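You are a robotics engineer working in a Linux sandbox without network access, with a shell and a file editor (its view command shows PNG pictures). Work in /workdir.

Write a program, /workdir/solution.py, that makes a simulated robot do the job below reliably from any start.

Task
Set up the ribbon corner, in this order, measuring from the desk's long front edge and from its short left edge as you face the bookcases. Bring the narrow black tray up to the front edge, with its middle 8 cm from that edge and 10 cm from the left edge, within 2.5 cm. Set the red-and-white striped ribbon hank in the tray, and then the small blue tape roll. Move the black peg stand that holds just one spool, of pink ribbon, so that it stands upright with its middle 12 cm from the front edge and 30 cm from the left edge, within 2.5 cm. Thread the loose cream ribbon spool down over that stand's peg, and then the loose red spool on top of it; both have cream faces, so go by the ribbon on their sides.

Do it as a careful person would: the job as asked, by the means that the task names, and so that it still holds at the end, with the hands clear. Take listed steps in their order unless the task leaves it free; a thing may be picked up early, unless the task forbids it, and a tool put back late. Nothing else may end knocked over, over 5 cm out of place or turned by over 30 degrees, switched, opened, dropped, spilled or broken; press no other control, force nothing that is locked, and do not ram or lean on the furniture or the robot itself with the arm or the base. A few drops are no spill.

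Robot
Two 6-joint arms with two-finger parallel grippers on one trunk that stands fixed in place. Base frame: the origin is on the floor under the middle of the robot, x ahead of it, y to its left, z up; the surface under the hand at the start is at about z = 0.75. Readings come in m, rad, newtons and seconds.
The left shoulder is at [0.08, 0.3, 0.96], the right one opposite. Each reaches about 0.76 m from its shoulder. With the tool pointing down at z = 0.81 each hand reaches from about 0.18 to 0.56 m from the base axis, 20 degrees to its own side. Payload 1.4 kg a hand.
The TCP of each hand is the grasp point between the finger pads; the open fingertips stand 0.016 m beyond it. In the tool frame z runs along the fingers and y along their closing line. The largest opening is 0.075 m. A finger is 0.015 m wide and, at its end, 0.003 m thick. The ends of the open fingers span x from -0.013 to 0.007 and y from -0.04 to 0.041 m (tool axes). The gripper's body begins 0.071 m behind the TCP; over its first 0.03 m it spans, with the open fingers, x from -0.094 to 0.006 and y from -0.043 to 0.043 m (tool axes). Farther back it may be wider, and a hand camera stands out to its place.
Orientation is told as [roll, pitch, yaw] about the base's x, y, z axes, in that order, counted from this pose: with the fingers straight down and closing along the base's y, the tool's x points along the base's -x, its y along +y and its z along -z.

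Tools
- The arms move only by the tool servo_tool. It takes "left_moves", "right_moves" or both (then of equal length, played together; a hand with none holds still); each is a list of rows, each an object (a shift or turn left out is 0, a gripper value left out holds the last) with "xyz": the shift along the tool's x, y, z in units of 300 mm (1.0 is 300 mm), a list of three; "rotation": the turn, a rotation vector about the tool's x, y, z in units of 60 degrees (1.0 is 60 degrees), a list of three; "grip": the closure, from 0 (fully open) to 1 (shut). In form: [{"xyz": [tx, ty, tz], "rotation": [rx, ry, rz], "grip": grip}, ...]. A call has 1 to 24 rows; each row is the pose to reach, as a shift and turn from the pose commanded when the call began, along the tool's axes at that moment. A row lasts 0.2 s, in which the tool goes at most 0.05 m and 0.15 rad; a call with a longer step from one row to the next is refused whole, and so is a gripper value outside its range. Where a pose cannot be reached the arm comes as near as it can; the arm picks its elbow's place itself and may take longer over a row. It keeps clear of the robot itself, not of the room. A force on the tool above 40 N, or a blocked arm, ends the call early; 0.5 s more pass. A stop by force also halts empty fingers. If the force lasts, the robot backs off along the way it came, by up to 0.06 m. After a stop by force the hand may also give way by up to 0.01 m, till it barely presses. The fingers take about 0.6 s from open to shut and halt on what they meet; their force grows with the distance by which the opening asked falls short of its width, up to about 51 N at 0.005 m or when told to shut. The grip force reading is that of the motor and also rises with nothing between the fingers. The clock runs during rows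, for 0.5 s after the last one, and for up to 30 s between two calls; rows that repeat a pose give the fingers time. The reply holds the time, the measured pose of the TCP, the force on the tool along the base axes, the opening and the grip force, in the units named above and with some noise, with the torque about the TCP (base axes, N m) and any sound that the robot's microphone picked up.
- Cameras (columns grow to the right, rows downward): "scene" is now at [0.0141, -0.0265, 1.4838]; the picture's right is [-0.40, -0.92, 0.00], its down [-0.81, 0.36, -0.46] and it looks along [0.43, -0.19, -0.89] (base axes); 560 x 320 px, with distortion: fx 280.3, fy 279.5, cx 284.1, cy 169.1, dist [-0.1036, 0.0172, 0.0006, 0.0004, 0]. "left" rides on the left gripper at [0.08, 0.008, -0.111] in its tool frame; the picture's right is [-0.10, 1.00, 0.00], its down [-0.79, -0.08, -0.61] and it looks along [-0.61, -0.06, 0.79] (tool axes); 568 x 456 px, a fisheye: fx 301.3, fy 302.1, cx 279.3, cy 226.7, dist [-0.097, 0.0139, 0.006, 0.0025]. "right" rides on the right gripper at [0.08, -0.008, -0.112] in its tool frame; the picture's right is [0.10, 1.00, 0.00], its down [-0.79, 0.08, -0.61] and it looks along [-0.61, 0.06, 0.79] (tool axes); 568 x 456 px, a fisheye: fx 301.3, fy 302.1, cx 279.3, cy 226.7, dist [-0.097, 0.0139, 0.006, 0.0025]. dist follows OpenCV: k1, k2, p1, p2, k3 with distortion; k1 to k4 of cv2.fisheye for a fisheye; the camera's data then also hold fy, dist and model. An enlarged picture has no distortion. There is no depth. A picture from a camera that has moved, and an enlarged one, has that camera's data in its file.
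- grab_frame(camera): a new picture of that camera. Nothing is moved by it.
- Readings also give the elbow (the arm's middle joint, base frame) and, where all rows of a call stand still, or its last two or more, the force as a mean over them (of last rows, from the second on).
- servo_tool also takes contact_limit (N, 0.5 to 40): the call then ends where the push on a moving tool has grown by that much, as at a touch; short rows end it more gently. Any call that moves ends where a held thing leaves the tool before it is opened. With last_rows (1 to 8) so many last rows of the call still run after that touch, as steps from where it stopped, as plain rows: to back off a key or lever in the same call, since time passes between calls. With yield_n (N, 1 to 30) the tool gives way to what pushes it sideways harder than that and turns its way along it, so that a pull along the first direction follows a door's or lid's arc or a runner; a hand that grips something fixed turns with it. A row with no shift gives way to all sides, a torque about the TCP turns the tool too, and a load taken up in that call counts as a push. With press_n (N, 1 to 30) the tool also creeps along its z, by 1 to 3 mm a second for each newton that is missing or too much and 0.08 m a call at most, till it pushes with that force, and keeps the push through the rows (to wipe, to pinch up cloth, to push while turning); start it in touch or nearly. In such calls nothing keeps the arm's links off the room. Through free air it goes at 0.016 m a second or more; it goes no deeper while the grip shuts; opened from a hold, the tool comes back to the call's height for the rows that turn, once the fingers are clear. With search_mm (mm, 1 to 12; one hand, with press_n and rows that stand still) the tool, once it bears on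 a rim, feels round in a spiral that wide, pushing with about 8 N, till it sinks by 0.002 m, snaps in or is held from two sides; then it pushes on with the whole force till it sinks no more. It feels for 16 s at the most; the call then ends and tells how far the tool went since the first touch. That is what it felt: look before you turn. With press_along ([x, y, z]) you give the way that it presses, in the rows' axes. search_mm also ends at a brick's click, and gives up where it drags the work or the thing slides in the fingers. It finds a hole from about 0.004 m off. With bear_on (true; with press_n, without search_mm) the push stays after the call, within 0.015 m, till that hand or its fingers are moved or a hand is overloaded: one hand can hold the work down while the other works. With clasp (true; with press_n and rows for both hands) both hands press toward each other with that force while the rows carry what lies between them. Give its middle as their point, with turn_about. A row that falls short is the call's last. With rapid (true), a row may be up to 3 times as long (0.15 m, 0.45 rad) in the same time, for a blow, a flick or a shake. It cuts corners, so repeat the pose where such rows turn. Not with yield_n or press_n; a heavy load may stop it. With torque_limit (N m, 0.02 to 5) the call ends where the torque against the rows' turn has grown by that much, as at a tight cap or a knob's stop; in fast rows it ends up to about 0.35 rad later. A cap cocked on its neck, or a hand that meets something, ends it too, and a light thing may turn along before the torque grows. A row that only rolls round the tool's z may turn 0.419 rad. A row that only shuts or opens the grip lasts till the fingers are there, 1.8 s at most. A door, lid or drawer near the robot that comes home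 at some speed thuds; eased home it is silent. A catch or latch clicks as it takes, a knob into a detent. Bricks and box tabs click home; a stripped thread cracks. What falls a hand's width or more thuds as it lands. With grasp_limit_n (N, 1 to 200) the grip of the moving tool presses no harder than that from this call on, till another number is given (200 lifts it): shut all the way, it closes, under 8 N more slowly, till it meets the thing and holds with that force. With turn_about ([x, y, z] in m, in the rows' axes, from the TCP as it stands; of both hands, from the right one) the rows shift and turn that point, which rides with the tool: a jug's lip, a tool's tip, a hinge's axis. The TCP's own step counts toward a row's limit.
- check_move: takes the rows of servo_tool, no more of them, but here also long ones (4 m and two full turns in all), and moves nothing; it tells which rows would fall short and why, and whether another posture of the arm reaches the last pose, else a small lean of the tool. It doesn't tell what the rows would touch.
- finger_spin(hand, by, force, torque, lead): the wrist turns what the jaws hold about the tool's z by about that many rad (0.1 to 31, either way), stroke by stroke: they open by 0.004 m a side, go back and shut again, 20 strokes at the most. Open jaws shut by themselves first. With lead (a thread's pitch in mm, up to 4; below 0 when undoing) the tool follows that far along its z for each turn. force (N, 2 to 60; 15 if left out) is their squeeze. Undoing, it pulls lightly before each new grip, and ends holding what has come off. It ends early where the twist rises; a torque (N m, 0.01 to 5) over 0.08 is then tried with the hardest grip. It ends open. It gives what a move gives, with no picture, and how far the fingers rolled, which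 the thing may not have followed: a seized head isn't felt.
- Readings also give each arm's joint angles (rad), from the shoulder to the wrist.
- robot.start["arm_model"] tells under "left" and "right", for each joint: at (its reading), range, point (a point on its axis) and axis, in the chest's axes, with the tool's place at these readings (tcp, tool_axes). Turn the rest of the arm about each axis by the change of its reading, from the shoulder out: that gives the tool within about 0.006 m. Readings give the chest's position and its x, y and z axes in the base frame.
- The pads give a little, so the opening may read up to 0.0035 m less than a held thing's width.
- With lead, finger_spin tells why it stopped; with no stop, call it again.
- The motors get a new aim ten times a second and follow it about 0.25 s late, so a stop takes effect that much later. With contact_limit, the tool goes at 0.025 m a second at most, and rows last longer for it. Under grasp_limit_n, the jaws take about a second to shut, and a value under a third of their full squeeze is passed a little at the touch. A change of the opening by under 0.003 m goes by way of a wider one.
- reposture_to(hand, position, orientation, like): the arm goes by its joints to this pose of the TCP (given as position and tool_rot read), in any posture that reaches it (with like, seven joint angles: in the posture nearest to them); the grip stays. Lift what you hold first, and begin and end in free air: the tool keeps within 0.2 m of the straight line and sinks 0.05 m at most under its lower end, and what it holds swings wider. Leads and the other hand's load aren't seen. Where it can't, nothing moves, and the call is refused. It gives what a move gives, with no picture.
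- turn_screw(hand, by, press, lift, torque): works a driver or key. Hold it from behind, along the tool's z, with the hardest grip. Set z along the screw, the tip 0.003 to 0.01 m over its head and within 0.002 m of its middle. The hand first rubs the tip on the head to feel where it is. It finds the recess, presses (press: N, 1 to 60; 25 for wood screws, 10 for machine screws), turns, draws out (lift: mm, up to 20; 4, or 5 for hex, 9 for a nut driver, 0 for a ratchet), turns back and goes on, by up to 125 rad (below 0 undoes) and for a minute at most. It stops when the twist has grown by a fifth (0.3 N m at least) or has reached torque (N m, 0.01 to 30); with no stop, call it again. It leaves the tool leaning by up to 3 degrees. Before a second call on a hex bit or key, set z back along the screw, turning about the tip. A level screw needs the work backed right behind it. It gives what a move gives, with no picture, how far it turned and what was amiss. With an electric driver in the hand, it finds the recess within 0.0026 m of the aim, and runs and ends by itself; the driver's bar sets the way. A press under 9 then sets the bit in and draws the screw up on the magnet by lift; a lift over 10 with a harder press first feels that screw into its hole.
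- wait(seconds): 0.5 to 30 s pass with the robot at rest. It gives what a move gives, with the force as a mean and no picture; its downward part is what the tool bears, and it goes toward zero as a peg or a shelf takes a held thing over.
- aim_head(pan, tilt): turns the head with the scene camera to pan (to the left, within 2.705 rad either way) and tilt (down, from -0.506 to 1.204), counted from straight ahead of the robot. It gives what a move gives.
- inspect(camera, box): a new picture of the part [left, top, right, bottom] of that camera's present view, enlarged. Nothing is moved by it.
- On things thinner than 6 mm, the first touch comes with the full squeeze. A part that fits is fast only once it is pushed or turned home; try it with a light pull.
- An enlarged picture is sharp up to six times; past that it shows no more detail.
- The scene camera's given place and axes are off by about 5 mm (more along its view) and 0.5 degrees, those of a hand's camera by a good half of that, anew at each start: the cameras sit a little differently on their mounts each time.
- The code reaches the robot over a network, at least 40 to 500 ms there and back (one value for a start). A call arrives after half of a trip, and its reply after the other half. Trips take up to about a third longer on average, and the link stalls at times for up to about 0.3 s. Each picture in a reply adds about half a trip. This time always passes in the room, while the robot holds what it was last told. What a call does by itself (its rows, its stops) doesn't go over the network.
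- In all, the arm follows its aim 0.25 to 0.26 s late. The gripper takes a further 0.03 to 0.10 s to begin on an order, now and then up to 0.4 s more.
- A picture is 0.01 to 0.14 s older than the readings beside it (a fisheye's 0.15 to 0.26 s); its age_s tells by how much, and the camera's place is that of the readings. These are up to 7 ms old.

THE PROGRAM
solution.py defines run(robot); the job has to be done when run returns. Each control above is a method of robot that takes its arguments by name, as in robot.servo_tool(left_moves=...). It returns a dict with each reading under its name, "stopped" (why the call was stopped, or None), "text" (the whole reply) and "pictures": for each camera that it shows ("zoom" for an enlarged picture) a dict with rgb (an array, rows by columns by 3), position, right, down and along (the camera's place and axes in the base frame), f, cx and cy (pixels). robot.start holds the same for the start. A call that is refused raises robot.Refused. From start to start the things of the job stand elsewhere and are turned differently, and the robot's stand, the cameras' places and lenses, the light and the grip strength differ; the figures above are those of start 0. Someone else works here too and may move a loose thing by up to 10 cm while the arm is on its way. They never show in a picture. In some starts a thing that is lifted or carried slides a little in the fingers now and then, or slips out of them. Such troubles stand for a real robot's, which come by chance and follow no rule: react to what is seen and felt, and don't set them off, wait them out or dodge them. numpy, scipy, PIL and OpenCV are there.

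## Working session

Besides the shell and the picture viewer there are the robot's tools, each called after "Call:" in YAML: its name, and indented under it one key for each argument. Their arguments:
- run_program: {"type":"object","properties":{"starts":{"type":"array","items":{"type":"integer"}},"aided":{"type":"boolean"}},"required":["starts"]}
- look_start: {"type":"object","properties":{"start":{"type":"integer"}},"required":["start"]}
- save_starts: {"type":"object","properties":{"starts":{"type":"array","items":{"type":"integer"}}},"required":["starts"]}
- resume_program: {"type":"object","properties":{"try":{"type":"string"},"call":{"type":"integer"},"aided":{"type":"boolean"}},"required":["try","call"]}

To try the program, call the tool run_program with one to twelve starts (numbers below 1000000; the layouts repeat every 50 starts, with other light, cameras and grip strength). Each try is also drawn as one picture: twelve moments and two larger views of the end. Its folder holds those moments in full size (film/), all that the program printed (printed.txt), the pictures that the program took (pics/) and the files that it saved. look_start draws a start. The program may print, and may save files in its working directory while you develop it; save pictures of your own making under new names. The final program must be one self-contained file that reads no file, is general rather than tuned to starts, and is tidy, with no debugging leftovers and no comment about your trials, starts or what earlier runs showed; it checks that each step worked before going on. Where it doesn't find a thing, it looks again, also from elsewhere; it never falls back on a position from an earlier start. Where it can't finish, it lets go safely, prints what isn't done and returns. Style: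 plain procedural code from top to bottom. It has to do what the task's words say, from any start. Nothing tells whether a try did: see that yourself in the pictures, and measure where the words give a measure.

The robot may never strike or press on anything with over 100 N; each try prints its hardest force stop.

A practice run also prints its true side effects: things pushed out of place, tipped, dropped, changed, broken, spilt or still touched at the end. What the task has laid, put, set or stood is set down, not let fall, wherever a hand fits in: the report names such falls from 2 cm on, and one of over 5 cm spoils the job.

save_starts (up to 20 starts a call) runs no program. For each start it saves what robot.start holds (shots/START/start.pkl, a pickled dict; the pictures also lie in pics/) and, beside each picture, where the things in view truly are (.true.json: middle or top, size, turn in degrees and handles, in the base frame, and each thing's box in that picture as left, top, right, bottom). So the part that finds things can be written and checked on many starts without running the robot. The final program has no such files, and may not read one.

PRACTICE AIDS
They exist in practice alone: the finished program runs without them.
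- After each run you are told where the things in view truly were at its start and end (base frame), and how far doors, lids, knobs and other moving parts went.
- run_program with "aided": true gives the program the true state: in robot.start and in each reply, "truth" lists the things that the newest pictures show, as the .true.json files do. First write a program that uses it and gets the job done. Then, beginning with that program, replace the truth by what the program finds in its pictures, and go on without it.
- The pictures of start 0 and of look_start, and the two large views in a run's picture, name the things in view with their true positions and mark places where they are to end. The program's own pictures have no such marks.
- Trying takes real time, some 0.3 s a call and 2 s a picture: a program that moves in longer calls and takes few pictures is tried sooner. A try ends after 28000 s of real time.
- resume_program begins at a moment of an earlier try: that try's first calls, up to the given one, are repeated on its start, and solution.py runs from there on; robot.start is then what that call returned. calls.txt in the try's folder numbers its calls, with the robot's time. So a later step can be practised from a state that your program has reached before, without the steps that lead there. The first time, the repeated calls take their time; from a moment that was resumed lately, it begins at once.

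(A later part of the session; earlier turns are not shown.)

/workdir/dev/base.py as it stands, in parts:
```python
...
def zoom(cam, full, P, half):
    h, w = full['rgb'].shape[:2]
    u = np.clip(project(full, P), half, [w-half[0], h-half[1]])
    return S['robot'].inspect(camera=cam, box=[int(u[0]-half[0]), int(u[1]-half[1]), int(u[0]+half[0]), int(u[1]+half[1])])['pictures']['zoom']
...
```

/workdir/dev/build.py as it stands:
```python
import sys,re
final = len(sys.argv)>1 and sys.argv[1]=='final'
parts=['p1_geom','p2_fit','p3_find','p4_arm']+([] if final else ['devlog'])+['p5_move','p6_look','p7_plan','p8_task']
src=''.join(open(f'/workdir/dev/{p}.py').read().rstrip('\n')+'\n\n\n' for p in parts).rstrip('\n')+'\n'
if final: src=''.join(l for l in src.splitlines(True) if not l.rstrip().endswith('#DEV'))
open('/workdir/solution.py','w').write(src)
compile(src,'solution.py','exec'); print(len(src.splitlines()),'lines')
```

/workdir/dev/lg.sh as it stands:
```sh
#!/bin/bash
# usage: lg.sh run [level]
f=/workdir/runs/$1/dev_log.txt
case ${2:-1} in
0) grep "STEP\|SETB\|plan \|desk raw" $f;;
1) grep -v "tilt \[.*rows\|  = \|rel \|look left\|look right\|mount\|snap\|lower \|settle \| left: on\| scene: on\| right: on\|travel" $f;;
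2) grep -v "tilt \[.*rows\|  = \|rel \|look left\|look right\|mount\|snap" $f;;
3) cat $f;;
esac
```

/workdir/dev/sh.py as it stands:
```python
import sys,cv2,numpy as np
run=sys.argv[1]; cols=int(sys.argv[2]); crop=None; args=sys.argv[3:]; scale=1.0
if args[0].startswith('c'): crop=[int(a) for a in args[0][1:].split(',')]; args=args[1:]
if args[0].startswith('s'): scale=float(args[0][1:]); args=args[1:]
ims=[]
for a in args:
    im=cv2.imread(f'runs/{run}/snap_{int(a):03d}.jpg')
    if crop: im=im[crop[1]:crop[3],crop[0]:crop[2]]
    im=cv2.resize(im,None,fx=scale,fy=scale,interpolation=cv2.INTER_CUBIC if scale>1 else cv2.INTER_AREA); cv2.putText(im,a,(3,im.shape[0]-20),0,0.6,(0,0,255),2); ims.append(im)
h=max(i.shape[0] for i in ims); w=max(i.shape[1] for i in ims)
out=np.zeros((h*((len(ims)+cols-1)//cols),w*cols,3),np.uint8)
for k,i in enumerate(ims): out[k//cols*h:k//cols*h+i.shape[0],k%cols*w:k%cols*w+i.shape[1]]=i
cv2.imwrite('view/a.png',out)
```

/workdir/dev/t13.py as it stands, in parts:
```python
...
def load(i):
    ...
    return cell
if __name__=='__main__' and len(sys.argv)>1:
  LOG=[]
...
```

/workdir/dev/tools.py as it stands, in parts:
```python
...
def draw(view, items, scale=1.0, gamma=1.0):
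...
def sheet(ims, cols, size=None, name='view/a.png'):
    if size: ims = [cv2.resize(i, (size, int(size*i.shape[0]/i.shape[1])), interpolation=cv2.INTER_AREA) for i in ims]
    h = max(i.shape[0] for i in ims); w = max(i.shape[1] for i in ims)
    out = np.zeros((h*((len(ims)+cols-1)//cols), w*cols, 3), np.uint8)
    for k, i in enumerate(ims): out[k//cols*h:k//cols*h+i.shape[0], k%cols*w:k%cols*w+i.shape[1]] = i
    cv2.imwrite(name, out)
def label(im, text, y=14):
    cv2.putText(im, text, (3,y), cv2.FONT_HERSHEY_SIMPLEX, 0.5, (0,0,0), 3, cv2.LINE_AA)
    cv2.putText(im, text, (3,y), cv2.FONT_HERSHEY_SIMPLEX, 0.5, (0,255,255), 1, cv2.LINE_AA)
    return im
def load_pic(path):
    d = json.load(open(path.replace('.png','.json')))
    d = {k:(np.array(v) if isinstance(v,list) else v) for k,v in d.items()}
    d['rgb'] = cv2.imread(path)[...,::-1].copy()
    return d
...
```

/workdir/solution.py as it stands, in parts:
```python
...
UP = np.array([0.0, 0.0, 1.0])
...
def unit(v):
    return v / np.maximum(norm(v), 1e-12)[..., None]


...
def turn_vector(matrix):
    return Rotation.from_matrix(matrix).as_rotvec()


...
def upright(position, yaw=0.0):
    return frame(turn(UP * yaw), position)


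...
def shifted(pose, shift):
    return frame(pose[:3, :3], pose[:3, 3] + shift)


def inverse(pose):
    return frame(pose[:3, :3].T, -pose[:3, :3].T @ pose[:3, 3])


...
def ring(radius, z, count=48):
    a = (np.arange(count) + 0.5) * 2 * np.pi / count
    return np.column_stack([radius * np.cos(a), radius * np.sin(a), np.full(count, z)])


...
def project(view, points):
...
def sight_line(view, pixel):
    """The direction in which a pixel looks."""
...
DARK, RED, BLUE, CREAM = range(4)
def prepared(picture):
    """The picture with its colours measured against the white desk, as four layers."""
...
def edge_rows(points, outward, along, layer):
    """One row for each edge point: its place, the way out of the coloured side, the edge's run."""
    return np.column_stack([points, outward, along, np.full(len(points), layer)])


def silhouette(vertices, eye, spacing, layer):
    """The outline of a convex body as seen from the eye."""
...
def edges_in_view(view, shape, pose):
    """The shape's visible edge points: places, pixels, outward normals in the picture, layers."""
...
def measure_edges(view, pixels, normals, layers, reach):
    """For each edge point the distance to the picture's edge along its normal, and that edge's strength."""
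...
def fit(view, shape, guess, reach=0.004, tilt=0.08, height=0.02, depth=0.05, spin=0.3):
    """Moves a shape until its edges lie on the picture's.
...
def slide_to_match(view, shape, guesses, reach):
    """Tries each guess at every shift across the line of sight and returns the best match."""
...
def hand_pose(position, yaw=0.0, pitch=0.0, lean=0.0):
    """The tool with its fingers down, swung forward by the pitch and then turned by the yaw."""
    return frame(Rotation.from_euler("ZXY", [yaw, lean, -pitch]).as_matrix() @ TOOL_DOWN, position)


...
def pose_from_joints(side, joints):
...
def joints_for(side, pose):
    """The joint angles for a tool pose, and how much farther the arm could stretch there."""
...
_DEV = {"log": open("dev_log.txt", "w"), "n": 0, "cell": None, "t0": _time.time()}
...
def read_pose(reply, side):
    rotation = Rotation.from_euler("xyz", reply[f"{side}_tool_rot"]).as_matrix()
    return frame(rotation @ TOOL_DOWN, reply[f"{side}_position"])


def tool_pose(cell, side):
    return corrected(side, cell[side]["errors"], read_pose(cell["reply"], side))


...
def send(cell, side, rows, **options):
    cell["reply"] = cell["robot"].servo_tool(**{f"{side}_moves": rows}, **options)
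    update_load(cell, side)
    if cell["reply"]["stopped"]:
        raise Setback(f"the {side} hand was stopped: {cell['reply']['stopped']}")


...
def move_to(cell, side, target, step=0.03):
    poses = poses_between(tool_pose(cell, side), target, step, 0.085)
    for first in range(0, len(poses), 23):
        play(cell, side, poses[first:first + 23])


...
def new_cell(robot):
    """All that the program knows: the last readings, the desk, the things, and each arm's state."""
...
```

```bash
cd /workdir && python3 dev/build.py && cat > dev/h1.py <<'EOF'
import os,sys
os.chdir('/tmp'); exec(open('/workdir/solution.py').read()); os.chdir('/workdir'); exec(open('dev/tools.py').read())
out=[];ims=[]
for f in sorted(glob.glob('runs/01[78]*/pics/*zoom.png')+glob.glob('runs/02[34]*/pics/*zoom.png')):
    p=load_pic(f)
    if p['position'][2]>0.93: continue
    v=prepared(p); red=(v['layers'][...,RED]>0.2)
    n,lab,st,cen=cv2.connectedComponentsWithStats(red.astype(np.uint8))
    big=[k for k in range(1,n) if st[k,4]>1500]
    if len(big)<4: continue
    c=np.mean([cen[k] for k in big],0)
    best=None
    for d in (0.13,0.15,0.17):
      pos=v['position']+sight_line(v,c)*d
      for sl in (0.21,-0.21):
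        sh=partial(hank_edges,slant=sl)
        for grp in (range(0,180,10),range(180,360,10)):
            g=slide_to_match(v,sh,[upright(pos,np.radians(a)) for a in grp],0.008)
            r=fit(v,sh,g,0.003,0.08,0.02)
            if best is None or r[1]>best[0]: best=(r[1],sl,r[0])
    print(f,np.round(best[0],2),best[1],np.round(np.degrees(np.arccos(best[2][2,2])),1),flush=True)
    out.append((f,best[1],best[2],best[0]))
    ims.append(label(draw(v,[(partial(hank_edges,slant=best[1]),best[2])]),f'{len(ims)} {best[1]} {best[0]:.2f}'))
pickle.dump(out,open('/tmp/hk.pkl','wb'))
sheet(ims,7,230)
EOF
time python3 dev/h1.py
```

```text
1595 lines
runs/017_start0/pics/070_zoom.png 0.65 0.21 1.1
runs/017_start0/pics/074_zoom.png 0.6 0.21 7.7
runs/017_start0/pics/079_zoom.png 0.64 0.21 2.0
runs/017_start0/pics/137_zoom.png 0.64 0.21 1.3
runs/017_start0/pics/140_zoom.png 0.59 0.21 6.7
runs/017_start0/pics/144_zoom.png 0.63 0.21 8.2
runs/017_start0/pics/203_zoom.png 0.65 0.21 1.3
runs/017_start0/pics/206_zoom.png 0.58 0.21 6.7
runs/017_start0/pics/210_zoom.png 0.65 0.21 1.5
runs/017_start0/pics/259_zoom.png 0.73 0.21 15.6
runs/017_start0/pics/263_zoom.png 0.6 0.21 6.6
runs/017_start0/pics/266_zoom.png 0.63 0.21 7.4
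runs/018_start0/pics/073_zoom.png 0.63 0.21 1.2
runs/018_start0/pics/076_zoom.png 0.62 0.21 7.0
runs/018_start0/pics/084_zoom.png 0.64 0.21 7.5
runs/023_start1/pics/075_zoom.png 0.81 0.21 2.8
runs/023_start1/pics/079_zoom.png 0.72 0.21 9.6
runs/023_start1/pics/088_zoom.png 0.77 0.21 1.9
runs/023_start2/pics/070_zoom.png 0.76 0.21 5.5
runs/023_start2/pics/074_zoom.png 0.72 0.21 7.4
runs/023_start2/pics/085_zoom.png 0.77 0.21 3.6
runs/023_start4/pics/102_zoom.png 0.75 0.21 5.1
runs/023_start4/pics/128_zoom.png 0.59 0.21 2.9
runs/023_start4/pics/237_zoom.png 0.13 0.21 0.6
runs/023_start4/pics/240_zoom.png 0.09 -0.21 1.2
runs/024_start21/pics/127_zoom.png 0.63 -0.21 6.8
runs/024_start21/pics/157_zoom.png 0.65 -0.21 4.2
runs/024_start21/pics/207_zoom.png 0.76 -0.21 11.8
runs/024_start21/pics/223_zoom.png 0.63 0.21 10.5
runs/024_start21/pics/272_zoom.png 0.81 -0.21 11.8
runs/024_start21/pics/330_zoom.png 0.72 -0.21 4.0
runs/024_start21/pics/343_zoom.png 0.76 0.21 4.1
runs/024_start21/pics/382_zoom.png 0.78 -0.21 3.8
runs/024_start21/pics/385_zoom.png 0.64 0.21 5.4
runs/024_start21/pics/391_zoom.png 0.76 -0.21 1.6
runs/024_start21/pics/406_zoom.png 0.48 -0.21 9.3
runs/024_start3/pics/044_zoom.png 0.48 -0.21 0.7
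runs/024_start3/pics/113_zoom.png 0.75 0.21 2.5
runs/024_start3/pics/142_zoom.png 0.6 0.21 0.8
runs/024_start7/pics/222_zoom.png 0.79 0.21 5.5
runs/024_start7/pics/225_zoom.png 0.74 0.21 1.8
runs/024_start7/pics/230_zoom.png 0.78 0.21 2.7
runs/024_start7/pics/247_zoom.png 0.55 0.21 6.0
real	0m55.326s
user	0m54.653s
sys	0m0.427s
```

View /workdir/view/a.png

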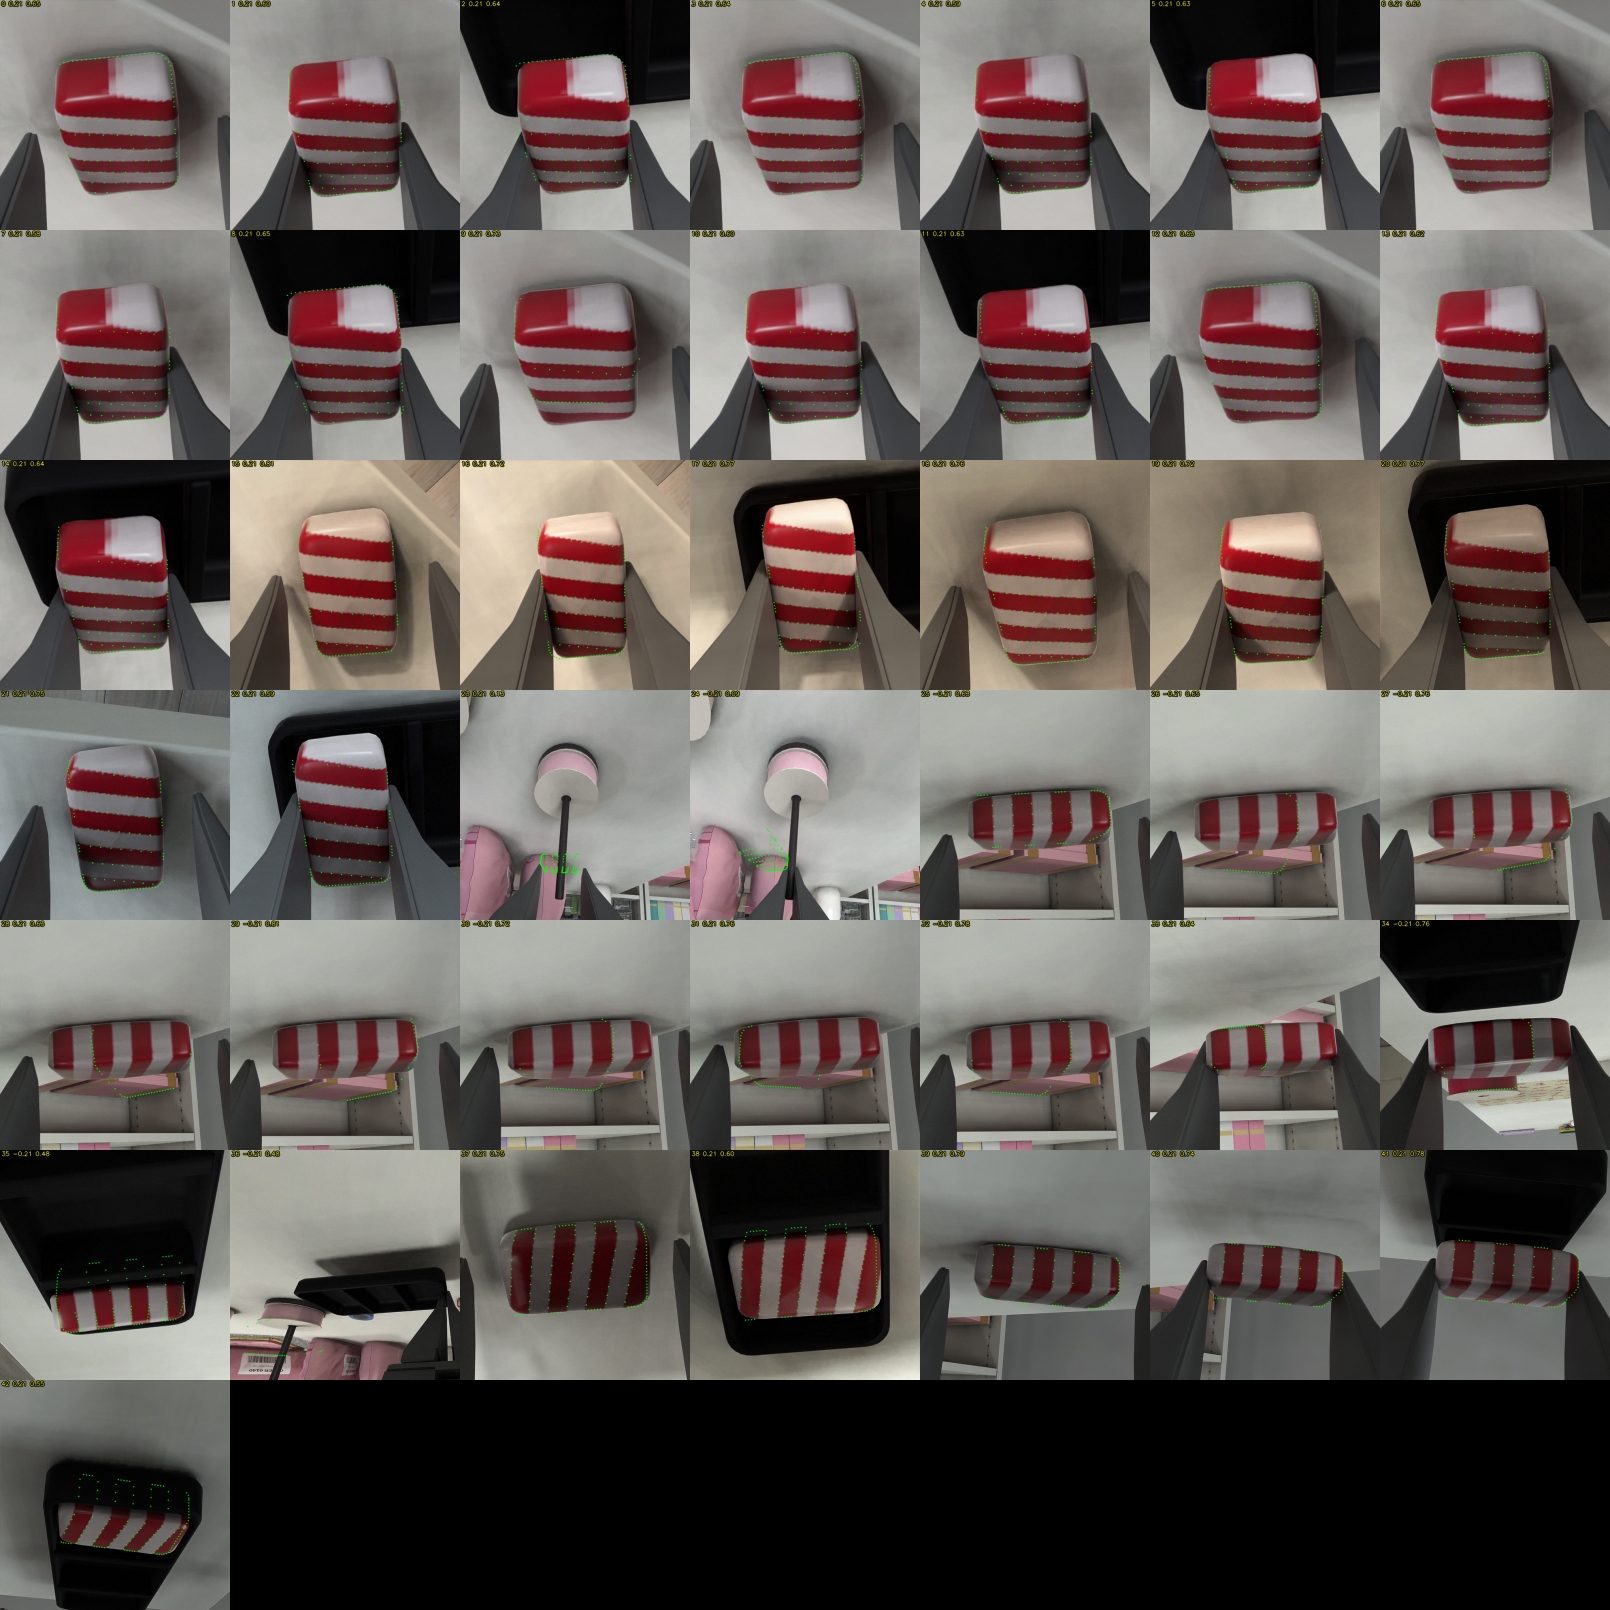

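```bash
cd /workdir && cat > dev/h2.py <<'EOF'
import os,sys
os.chdir('/tmp'); exec(open('/workdir/solution.py').read()); os.chdir('/workdir'); exec(open('dev/tools.py').read())
from scipy.optimize import least_squares
D=pickle.load(open('/tmp/hk.pkl','rb'))
use=[0,15,18,21,37,39,25,31]
P0=dict(hy=13.5,hz=7.5,r=4.2,rz=4.2,start=-19.1,w=6.18,sl=0.21)
def model(P):
    half=np.array([23.5,P['hy'],P['hz']])/1e3; rad=np.array([P['r'],P['r'],P['rz']])/1e3
    def edges(eye):
        core=half-rad
        ball=np.vstack([ring(np.cos(a),np.sin(a),24) for a in np.radians(np.arange(-82.5,83,15))])
        o=silhouette(np.sign(ball)*core+ball*rad,eye,0.001,RED)
        band=(o[:,0]-P['sl']*o[:,1]-P['start']/1e3)/(P['w']/1e3)
        red=(np.abs(band%2-0.5)<0.35)&(band>0); white=(np.abs(band%2-1.5)<0.35)|(band<-0.15)
        o[white,9]=CREAM
        rows=[o[red|white]]
        girth=[(y,s*half[2],0,s) for y in np.linspace(-core[1],core[1],9) for s in(-1,1)]+[(s*half[1],z,s,0) for z in np.linspace(-core[2],core[2],4) for s in(-1,1)]
        y,z,ny,nz=np.array(girth).T; N=np.column_stack([0*y,ny,nz])
        for i in range(8):
            pts=np.column_stack([(P['start']+i*P['w'])/1e3+P['sl']*y,y,z]); out=np.tile([1.0 if i%2 else -1.0,0,0],(len(y),1))
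            seen=(np.sum(N*unit(eye-pts),1)>0.25)&(np.abs(pts[:,0])<core[0]+0.001)
            rows.append(edge_rows(pts,out,unit(np.cross(N,[1.0,-P['sl'],0])),RED)[seen])
        return np.vstack(rows)
    return edges
V=[prepared(load_pic(D[i][0])) for i in use]; poses=[]
for i,v in zip(use,V):
    if D[i][1]>0 and i<25 or i in(37,39): poses.append(D[i][2]); continue
    red=(v['layers'][...,RED]>0.2); n,lab,st,cen=cv2.connectedComponentsWithStats(red.astype(np.uint8)); c=np.mean([cen[k] for k in range(1,n) if st[k,4]>1500],0)
    best=None
    for d in(0.13,0.14,0.15):
      for a in (135,315):
        g=slide_to_match(v,model(P0),[upright(v['position']+sight_line(v,c)*d,np.radians(a+b)) for b in(-6,0,6)],0.004)
        r=fit(v,model(P0),g,0.002,0.03,0.02)
        if best is None or r[1]>best[1]: best=r
    poses.append(best[0])
def score(P,poses):
    tot=0;new=[];S=[]
    for v,p in zip(V,poses):
        q=fit(v,model(P),p,0.001,0.3,0.05,0.3)[0]; new.append(q)
        pts,px,n,l=edges_in_view(v,model(P),q); g,s=measure_edges(v,px,n,l,8); w=np.clip(s-0.3,0,1)
        c=np.sum(w*np.log1p((g/1.0)**2))/w.sum(); S.append(c)
    return np.mean(S),new,S
if __name__=='__main__':
  P=dict(P0); best,poses,S=score(P,poses); best,poses,S=score(P,poses); print(best,np.round(S,2))
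  steps=dict(hy=0.3,hz=0.3,r=0.6,rz=0.6,start=0.3,w=0.06,sl=0.012)
  for it in range(5):
    for k in P:
        for sg in(1,-1):
            imp=False
            while True:
                Q=dict(P); Q[k]+=sg*steps[k]*0.7**it
                if k=='w': Q['start']-=3.3*(Q['w']-P['w'])
                s,ps,S2=score(Q,poses)
                if s<best-1e-3: best,P,poses,S,imp=s,Q,ps,S2,True
                else: break
            if imp: break
    print(it,round(best,3),{k:round(x,3) for k,x in P.items()},np.round(S,2),flush=True)
  print([round(np.degrees(np.arccos(p[2,2])),1) for p in poses])
  pickle.dump((P,poses),open('/tmp/hk2.pkl','wb'))
  ims=[]
  for v,p in zip(V,poses):
    c=project(v,p[:3,3]).astype(int); im=draw(v,[(model(P),p)]); x0,y0=np.clip(c-220,0,None); ims.append(im[y0:y0+440,x0:x0+440])
  sheet(ims,4)
EOF
time python3 dev/h2.py
```

```text
1.2740476108080387 [1.53 1.56 1.29 1.36 1.1  1.   1.36 1.  ]
0 1.177 {'hy': 13.8, 'hz': 7.5, 'r': 4.2, 'rz': 4.2, 'start': -19.298, 'w': 6.24, 'sl': 0.21} [1.29 1.28 1.32 1.3  1.02 0.92 1.32 0.95]
1 1.159 {'hy': 13.8, 'hz': 7.5, 'r': 4.62, 'rz': 4.2, 'start': -19.298, 'w': 6.24, 'sl': 0.21} [1.18 1.27 1.35 1.19 0.98 1.13 1.2  0.99]
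2 1.137 {'hy': 13.8, 'hz': 7.647, 'r': 4.62, 'rz': 4.2, 'start': -19.298, 'w': 6.24, 'sl': 0.204} [1.11 1.29 1.31 1.29 0.88 1.03 1.25 0.93]
3 1.117 {'hy': 13.8, 'hz': 7.647, 'r': 4.62, 'rz': 4.2, 'start': -19.469, 'w': 6.261, 'sl': 0.204} [1.06 1.27 1.33 1.26 0.95 0.95 1.19 0.92]
4 1.115 {'hy': 13.8, 'hz': 7.647, 'r': 4.62, 'rz': 4.2, 'start': -19.421, 'w': 6.246, 'sl': 0.204} [1.07 1.25 1.29 1.25 0.94 0.97 1.21 0.93]
[np.float64(1.2), np.float64(5.1), np.float64(6.3), np.float64(5.6), np.float64(4.1), np.float64(5.6), np.float64(1.0), np.float64(2.3)]
real	0m10.128s
user	0m10.227s
sys	0m0.088s
```

View /workdir/view/a.png

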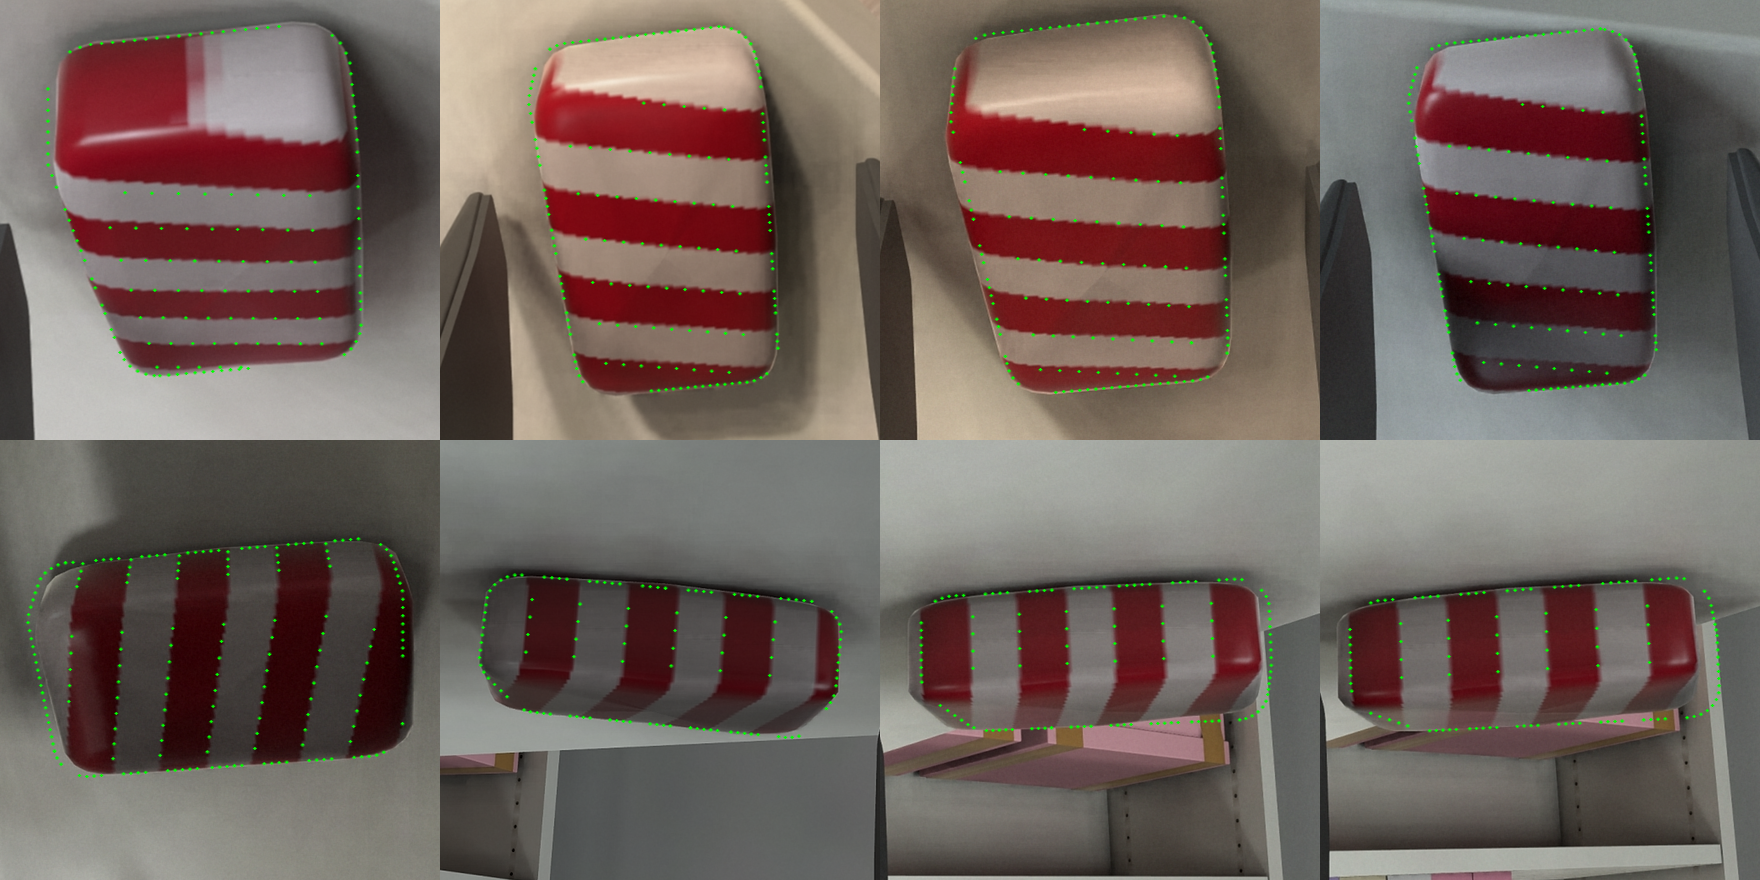

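```bash
cd /workdir && dev/lg.sh 024_start7 3 | sed -n '/STEP tray/,/SETBACK/p' | grep -v "  = " | head -110
```

```text
   7.6 STEP tray
   7.6  plan tray: cost 1.12 right pick [ 0.637 -0.142  0.774  0.001  0.663  0.   ] place [ 0.36   0.033  0.774 -0.     0.663  0.   ] width 0.003
   7.6  travel right to [ 0.637 -0.142  0.823  0.001  0.663  0.   ] z=0.921 stops=2 cost=0.42
  17.5    mount [-0.93  3.02  3.16] share 0.83
  17.5     snap 2 tray 0.86
  17.5    rel tray [48.5 66.3 49.9] zoom=False
  17.5    tray: tilt [-0.7 -1.7] pos [ 9.6 -2.3  1.6] rows=5 chi=1
  17.5   look right: ['tray'] errors [-0.   0.3 -0.5 -1.1 -1.   0.5] [ 0.8  0.3 -0.1]
  19.3    mount [-0.64  2.84  2.05] share 0.86
  19.3     snap 3 tray 0.80
  19.3    rel tray [22.  65.6 35.3] zoom=False
  19.3    tray: tilt [-0.2 -0.5] pos [-0.7  1.8 -0. ] rows=5 chi=1
  19.3   look right: ['tray'] errors [ 0.1  0.3 -0.5 -1.4 -1.1  0.7] [-0.2  0.1 -0.2]
  27.3   settle right n=5 miss=[0.5 0.4 0.5] twist=0.1
  27.3     snap 4 tray 0.66
  27.3    rel tray [14.2 65.5 26.4] zoom=False
  27.3    tray: tilt [-0.1 -0.4] pos [-0.7  1.3 -0.9] rows=5 chi=1
  27.3   look right: ['tray'] errors [ 0.2  0.4 -0.5 -1.6 -1.1  0.7] [-0.7  0.  -0.2]
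  27.3   over rim: miss [-1.6 -0.9 -0.3]
  28.8   lower right 5.9 miss=[-2.7 -0.9 -4.5] F=[-3.7, -0.6, 0.9]
  30.9   settle right n=1 miss=[-0.2 -0.1 -1. ] twist=0.2
  30.9     snap 5 tray 0.63
  30.9    rel tray [16.9 66.3 26.1] zoom=False
  30.9    tray: tilt [-0.  -0.7] pos [ 1.3 -0.4 -0.7] rows=5 chi=1
  30.9   look right: ['tray'] errors [ 0.2  0.5 -0.5 -1.8 -1.2  0.8] [-1.  -0.2 -0.3]
  30.9   over rim: miss [ 1.5  0.4 -0.3]
  32.3   lower right 8.0 miss=[-0.6 -0.1 -0.2] F=[4.2, 0.5, -0.1]
  33.4   lower right 5.3 miss=[-0.5  0.4 -2.7] F=[-5.0, -1.8, 0.8]
  34.5   lower right 2.7 miss=[-0.7 -0.  -4.4] F=[-3.0, 0.1, 2.0]
  35.6   settle right n=0 miss=[0.2 0.2 0.9] twist=0.3
  35.6     snap 6 tray 0.64
  35.6    rel tray [13.6 66.2 27.8] zoom=False
  35.6    tray: tilt [-0.1  0.2] pos [-1.5 -0.1  0.2] rows=5 chi=0
  35.6   look right: ['tray'] errors [ 0.2  0.5 -0.5 -1.8 -1.2  0.8] [-1.3 -0.2 -0.2]
  35.6   over rim: miss [-1.9  0.2  0.4]
  37.0   lower right 6.9 miss=[ 1.4 -0.3 -2.3] F=[4.1, 1.5, -0.2]
  38.2   lower right 4.6 miss=[-1.4 -0.6 -5. ] F=[0.5, 1.1, 1.1]
  39.3   settle right n=0 miss=[ 0.6  0.  -0.7] twist=0.1
  39.3     snap 7 tray 0.65
  39.3    rel tray [16.  66.4 26.7] zoom=False
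  39.3    tray: tilt [-0.1 -0.4] pos [ 1.  -0.3 -0.8] rows=5 chi=0
  39.3   look right: ['tray'] errors [ 0.2  0.5 -0.5 -1.9 -1.2  0.8] [-1.3 -0.3 -0.3]
  39.3   over rim: miss [0.5 0.3 0. ]
  40.6   lower right 7.7 miss=[-0.2  0.1 -2.1] F=[-3.1, -0.9, -0.5]
  41.7   lower right 5.1 miss=[-0.7  0.2 -4.6] F=[-7.0, -1.7, 0.6]
  49.3   settle right n=6 miss=[1.3 1.2 4. ] twist=0.5
  49.3     snap 8 tray 0.62
  49.3    rel tray [11.6 67.2 25.3] zoom=False
  49.3    tray: tilt [0.1 0.1] pos [-0.6  0.4  0.4] rows=5 chi=0
  49.3   look right: ['tray'] errors [ 0.2  0.5 -0.5 -1.8 -1.2  0.8] [-1.4 -0.3 -0.3]
  49.3   over rim: miss [-3.6  0.9 -1.9]
  52.9   settle right n=3 miss=[-0.5  0.1 -0.6] twist=0.2
  52.9     snap 9 tray 0.63
  52.9    rel tray [17.5 66.2 24.7] zoom=False
  52.9    tray: tilt [-0.1 -1. ] pos [ 2.3 -0.1 -1.3] rows=5 chi=2
  52.9   look right: ['tray'] errors [ 0.2  0.6 -0.5 -2.1 -1.2  0.9] [-1.4 -0.3 -0.4]
  52.9   over rim: miss [ 2.   0.1 -1.6]
  54.3   lower right 7.5 miss=[-0.4  0.2  1.5] F=[3.6, 2.3, -0.7]
  55.4   lower right 5.0 miss=[-0.3  0.7 -0.8] F=[-0.2, -0.5, -0.8]
  56.4   lower right 2.5 miss=[-0.3 -1.5 -3.9] F=[2.9, 0.8, -1.5]
  64.0   settle right n=6 miss=[-1.7 -0.3 -2.2] twist=0.5
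  64.0     snap 10 tray 0.66
  64.0    rel tray [18.8 66.2 28.4] zoom=False
  64.0    tray: tilt [ 0.1 -0.4] pos [-0.6 -0.7  0.9] rows=5 chi=1
  64.0   look right: ['tray'] errors [ 0.2  0.6 -0.5 -2.2 -1.2  0.9] [-2.  -0.6 -0.3]
  64.0   over rim: miss [2.6 0.4 1.6]
  65.4   lower right 10.3 miss=[ 0.1 -0.8  0.8] F=[-11.7, -4.0, 1.7]
  66.5   lower right 7.7 miss=[-0.3  0.3 -0.5] F=[-4.2, -2.2, 1.7]
  67.6   lower right 5.2 miss=[0.9 1.  2.4] F=[-8.0, -1.7, 1.4]
  68.7   lower right 2.6 miss=[ 0.2 -1.2 -1.4] F=[-6.4, -2.0, 1.1]
  69.7   lower right 0.0 miss=[-1.6 -0.3 -2.4] F=[1.2, 0.2, 1.2]
  70.8   lower right 2.9 miss=[-0.3  0.1 -0.8] F=[-6.6, -1.4, 0.8]
  71.9   lower right 0.0 miss=[-1.6 -1.1 -3.3] F=[0.6, -0.9, 2.2]
  73.0   settle right n=1 miss=[ 0.5 -0.2  2.4] twist=0.2
  73.0     snap 11 tray 0.56
  73.0   look right: [] errors [ 0.2  0.6 -0.5 -2.2 -1.2  0.9] [-2.  -0.6 -0.3]
  73.0   at grip: seen=False miss [-1.9 -0.2 -1.6]
  77.8   settle right n=3 miss=[0.2 0.  0.3] twist=0.1
  77.8     snap 12 tray 0.65
  77.8    rel tray [15.  66.9 27.9] zoom=False
  77.8    tray: tilt [0.1 0.2] pos [-1.  -0.6  1. ] rows=5 chi=0
  77.8   look right: ['tray'] errors [ 0.1  0.5 -0.5 -2.1 -1.2  0.9] [-2.4 -0.8 -0.3]
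  77.8   over rim: miss [-0.8  0.7  1.1]
  79.2   lower right 7.8 miss=[ 0.5 -0.7 -1.3] F=[-4.5, -1.3, 0.5]
  80.3   lower right 5.2 miss=[-0.6  0.2 -1.1] F=[-3.1, -0.3, 1.4]
  81.4   lower right 2.6 miss=[ 0.5 -0.6 -0.5] F=[-2.8, -1.3, 1.7]
  82.5   lower right 0.0 miss=[0.4 0.3 3.8] F=[-5.6, -1.1, 1.3]
  83.5   lower right 0.0 miss=[2.  0.3 3.6] F=[8.1, 2.7, -1.7]
  84.6   settle right n=1 miss=[-0.4 -0.1 -0.3] twist=0.0
  84.6     snap 13 tray 0.54
  84.6   look right: [] errors [ 0.1  0.5 -0.5 -2.1 -1.2  0.9] [-2.4 -0.8 -0.3]
  84.6   at grip: seen=False miss [ 0.5 -0.1 -0. ]
  86.0 SETBACK the fingers do not get round the tray
  97.6 STEP tray
  97.6  plan tray: cost 1.12 right pick [ 0.637 -0.142  0.774  0.001  0.663  0.   ] place [ 0.36   0.033  0.774 -0.     0.663  0.   ] width 0.003
  97.6  travel right to [ 0.637 -0.142  0.823  0.001  0.663  0.   ] z=0.920 stops=2 cost=0.42
 103.7     snap 15 tray 0.83
 103.7    rel tray [39.6 66.5 52.9] zoom=False
 103.7    tray: tilt [0.1 0.7] pos [-0.8 -0.1  0.8] rows=5 chi=1
 103.7   look right: ['tray'] errors [ 0.1  0.4 -0.6 -2.  -1.1  0.8] [-2.3 -0.8 -0.3]
 105.3     snap 16 tray 0.79
 105.3    rel tray [23.8 66.7 31.2] zoom=False
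 105.3    tray: tilt [-0.1 -1.3] pos [ 4.8 -0.4 -2.3] rows=5 chi=6
 105.3   look right: ['tray'] errors [ 0.1  0.7 -0.7 -2.3 -1.3  0.8] [-2.  -0.8 -0.5]
 113.0   settle right n=4 miss=[-0.4 -0.4  0.5] twist=0.4
 113.0     snap 17 tray 0.67
 113.0    rel tray [13.1 65.9 29.1] zoom=False
 113.0    tray: tilt [-0.   0.7] pos [-3.8 -0.1  0.5] rows=5 chi=2
 113.0   look right: ['tray'] errors [ 0.1  0.5 -0.4 -2.2 -1.3  0.8] [-2.4 -0.8 -0.3]
 113.0   over rim: miss [-2.7 -0.3  1.6]
```

```bash
cd /workdir && python3 dev/sh.py 024_start7 2 s1.3 2 4 11 13
```

```text
(no output)
```

View /workdir/view/a.png

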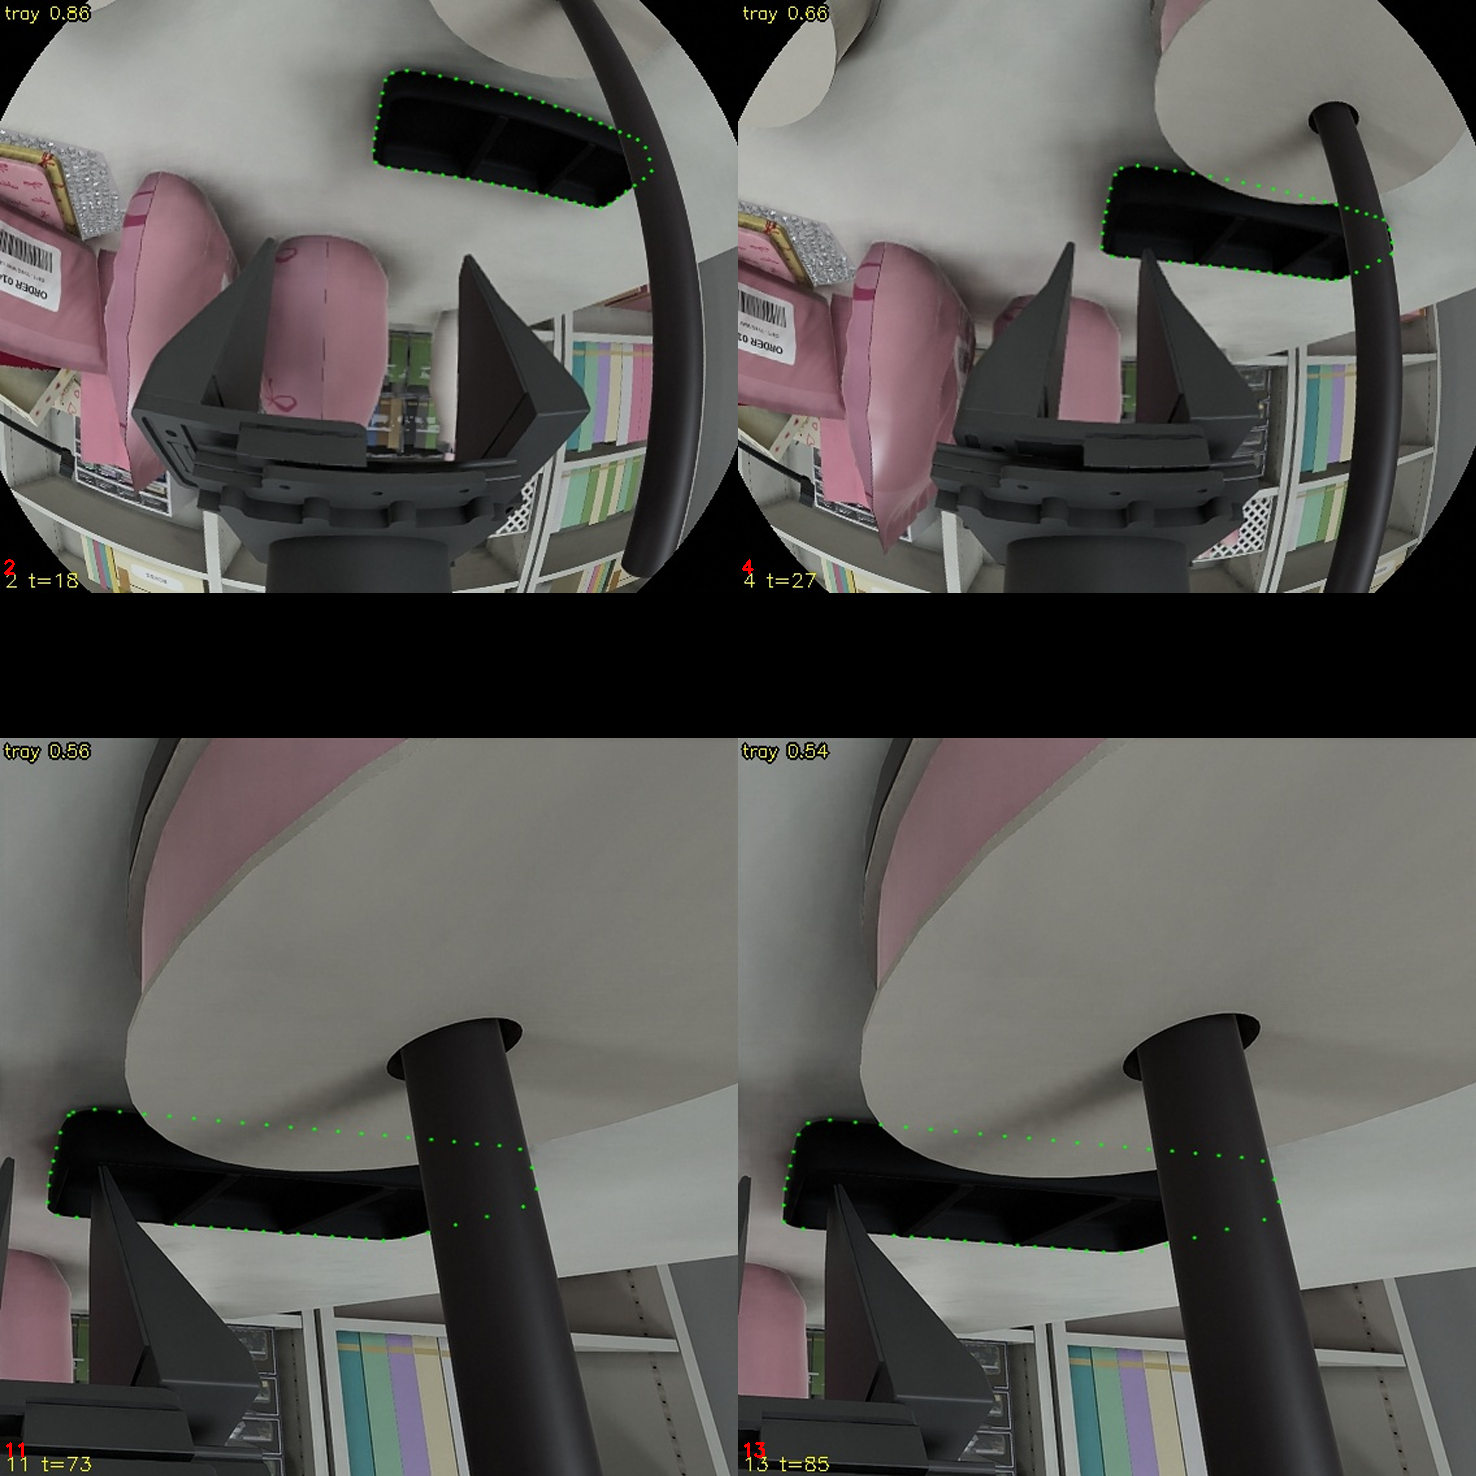

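```bash
cd /workdir && python3 dev/build.py && cat >> solution.py <<'EOF'


def run(robot):
    import pickle
    cell = new_cell(robot); _DEV["cell"] = cell
    side = "left"; out = []
    move_to(cell, side, shifted(tool_pose(cell, side), UP * 0.03))
    for place, pitch in (([0.33, 0.33, 0.86], 0.0), ([0.5, 0.36, 0.86], 0.3), ([0.66, 0.36, 0.86], 0.7)):
        move_to(cell, side, hand_pose(place, 0.0, pitch))
        q0 = joints_for(side, read_pose(cell["reply"], side))[0]
        cmd = q0.copy(); rec = []
        seq = list(np.arange(0, 2.01, 0.25)) + list(np.arange(1.75, -2.01, -0.25)) + list(np.arange(-1.75, 2.01, 0.25))
        for a in seq:
            new = q0 + np.radians(a) * np.array([0.5, 1, -1, 0.5, 0.5, 0.5])
            step = inverse(pose_from_joints(side, cmd)) @ pose_from_joints(side, new); cmd = new
            row = {"xyz": (step[:3, 3] / 0.3).tolist(), "rotation": (turn_vector(step[:3, :3]) * 3 / np.pi).tolist()}
            send(cell, side, [row, row])
            rec.append([*np.degrees(cmd - q0), *np.degrees(joints_for(side, read_pose(cell["reply"], side))[0] - q0), *cell["reply"]["left_wrist_force"]])
        out.append(np.array(rec))
    pickle.dump(out, open("fric.pkl", "wb"))
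EOF
```

```text
1595 lines
```

Call:
run_program:
  starts: [7,21]

```text
start 7: the program ran to its end; ended at 141 s after 127 calls; force stops 0; side effects: none; picture: runs/025_start7/film.png
truly, at the start (base frame, m): ribbon tray middle [0.633, -0.074, 0.758], turned 0.0 degrees; white packing desk middle [0.755, -0.95, 0.375], turned -90.0 degrees; striped ribbon hank middle [0.537, 0.108, 0.757], turned 145.0 degrees; ribbon tray top [0.633, -0.074, 0.754], turned 0.0 degrees; washi tape roll middle [0.465, 0.168, 0.758], turned -78.0 degrees; tall ribbon stand middle [0.534, -0.107, 0.82], turned 73.0 degrees; ribbon spool middle [0.516, -0.234, 0.762], turned -93.0 degrees; ribbon spool middle [0.316, -0.205, 0.762], turned 2.0 degrees; sheet of tissue paper middle [0.405, -0.44, 0.75], its own corners [[0.305, -0.315, 0.75], [0.305, -0.565, 0.75], [0.505, -0.565, 0.75], [0.505, -0.315, 0.75]], 100% lying open; ribbon spool middle [0.534, -0.107, 0.77], turned 73.0 degrees; flat yellow parcel middle [0.703, -0.478, 0.757], turned -32.0 degrees; flat pink parcel middle [0.708, -0.484, 0.764], turned -31.0 degrees; bubble wrap sheet middle [0.699, -0.495, 0.752], turned -90.0 degrees; small filled mailer middle [0.748, -0.477, 0.833], turned -90.0 degrees; crumpled filled mailer middle [0.826, -0.288, 0.85], turned -90.0 degrees
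truly, at the end (base frame, m): ribbon tray middle [0.633, -0.074, 0.758], turned 0.0 degrees; white packing desk middle [0.755, -0.95, 0.375], turned -90.0 degrees; striped ribbon hank middle [0.537, 0.108, 0.757], turned 145.0 degrees; ribbon tray top [0.633, -0.074, 0.754], turned 0.0 degrees; washi tape roll middle [0.465, 0.168, 0.758], turned -78.0 degrees; tall ribbon stand middle [0.534, -0.107, 0.82], turned 73.0 degrees; ribbon spool middle [0.516, -0.234, 0.762], turned -93.0 degrees; ribbon spool middle [0.316, -0.205, 0.762], turned 2.0 degrees; sheet of tissue paper middle [0.405, -0.44, 0.75], its own corners [[0.305, -0.315, 0.75], [0.305, -0.565, 0.75], [0.505, -0.565, 0.75], [0.505, -0.315, 0.75]], 100% lying open; ribbon spool middle [0.534, -0.107, 0.77], turned 73.0 degrees; flat yellow parcel middle [0.703, -0.478, 0.757], turned -32.0 degrees; flat pink parcel middle [0.708, -0.484, 0.764], turned -31.0 degrees; bubble wrap sheet middle [0.699, -0.495, 0.752], turned -90.0 degrees; small filled mailer middle [0.748, -0.477, 0.833], turned -90.0 degrees; crumpled filled mailer middle [0.826, -0.288, 0.85], turned -90.0 degrees

start 21: the program ran to its end; ended at 127 s after 127 calls; force stops 0; side effects: none; picture: runs/025_start21/film.png
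truly, at the start (base frame, m): ribbon tray middle [0.684, -0.06, 0.758], turned 0.0 degrees; white packing desk middle [0.805, -0.95, 0.375], turned -90.0 degrees; striped ribbon hank middle [0.637, 0.167, 0.757], turned -43.0 degrees; ribbon tray top [0.684, -0.06, 0.754], turned 0.0 degrees; washi tape roll middle [0.595, -0.001, 0.758], turned -143.0 degrees; tall ribbon stand middle [0.581, -0.133, 0.82], turned 158.0 degrees; ribbon spool middle [0.506, -0.242, 0.762], turned 140.0 degrees; ribbon spool middle [0.381, -0.211, 0.762], turned -140.0 degrees; sheet of tissue paper middle [0.455, -0.44, 0.75], its own corners [[0.355, -0.315, 0.75], [0.355, -0.565, 0.75], [0.555, -0.565, 0.75], [0.555, -0.315, 0.75]], 100% lying open; ribbon spool middle [0.581, -0.133, 0.77], turned 158.0 degrees; flat yellow parcel middle [0.753, -0.478, 0.757], turned -32.0 degrees; flat pink parcel middle [0.758, -0.484, 0.764], turned -31.0 degrees; bubble wrap sheet middle [0.749, -0.495, 0.752], turned -90.0 degrees; small filled mailer middle [0.798, -0.477, 0.833], turned -90.0 degrees
truly, at the end (base frame, m): ribbon tray middle [0.684, -0.06, 0.758], turned 0.0 degrees; white packing desk middle [0.805, -0.95, 0.375], turned -90.0 degrees; striped ribbon hank middle [0.637, 0.167, 0.757], turned -43.0 degrees; ribbon tray top [0.684, -0.06, 0.754], turned 0.0 degrees; washi tape roll middle [0.595, -0.001, 0.758], turned -143.0 degrees; tall ribbon stand middle [0.581, -0.133, 0.82], turned 158.0 degrees; ribbon spool middle [0.506, -0.242, 0.762], turned 140.0 degrees; ribbon spool middle [0.381, -0.211, 0.762], turned -140.0 degrees; sheet of tissue paper middle [0.455, -0.44, 0.75], its own corners [[0.355, -0.315, 0.75], [0.355, -0.565, 0.75], [0.555, -0.565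, 0.75], [0.555, -0.315, 0.75]], 100% lying open; ribbon spool middle [0.581, -0.133, 0.77], turned 158.0 degrees; flat yellow parcel middle [0.753, -0.478, 0.757], turned -32.0 degrees; flat pink parcel middle [0.758, -0.484, 0.764], turned -31.0 degrees; bubble wrap sheet middle [0.749, -0.495, 0.752], turned -90.0 degrees; small filled mailer middle [0.798, -0.477, 0.833], turned -90.0 degrees
```

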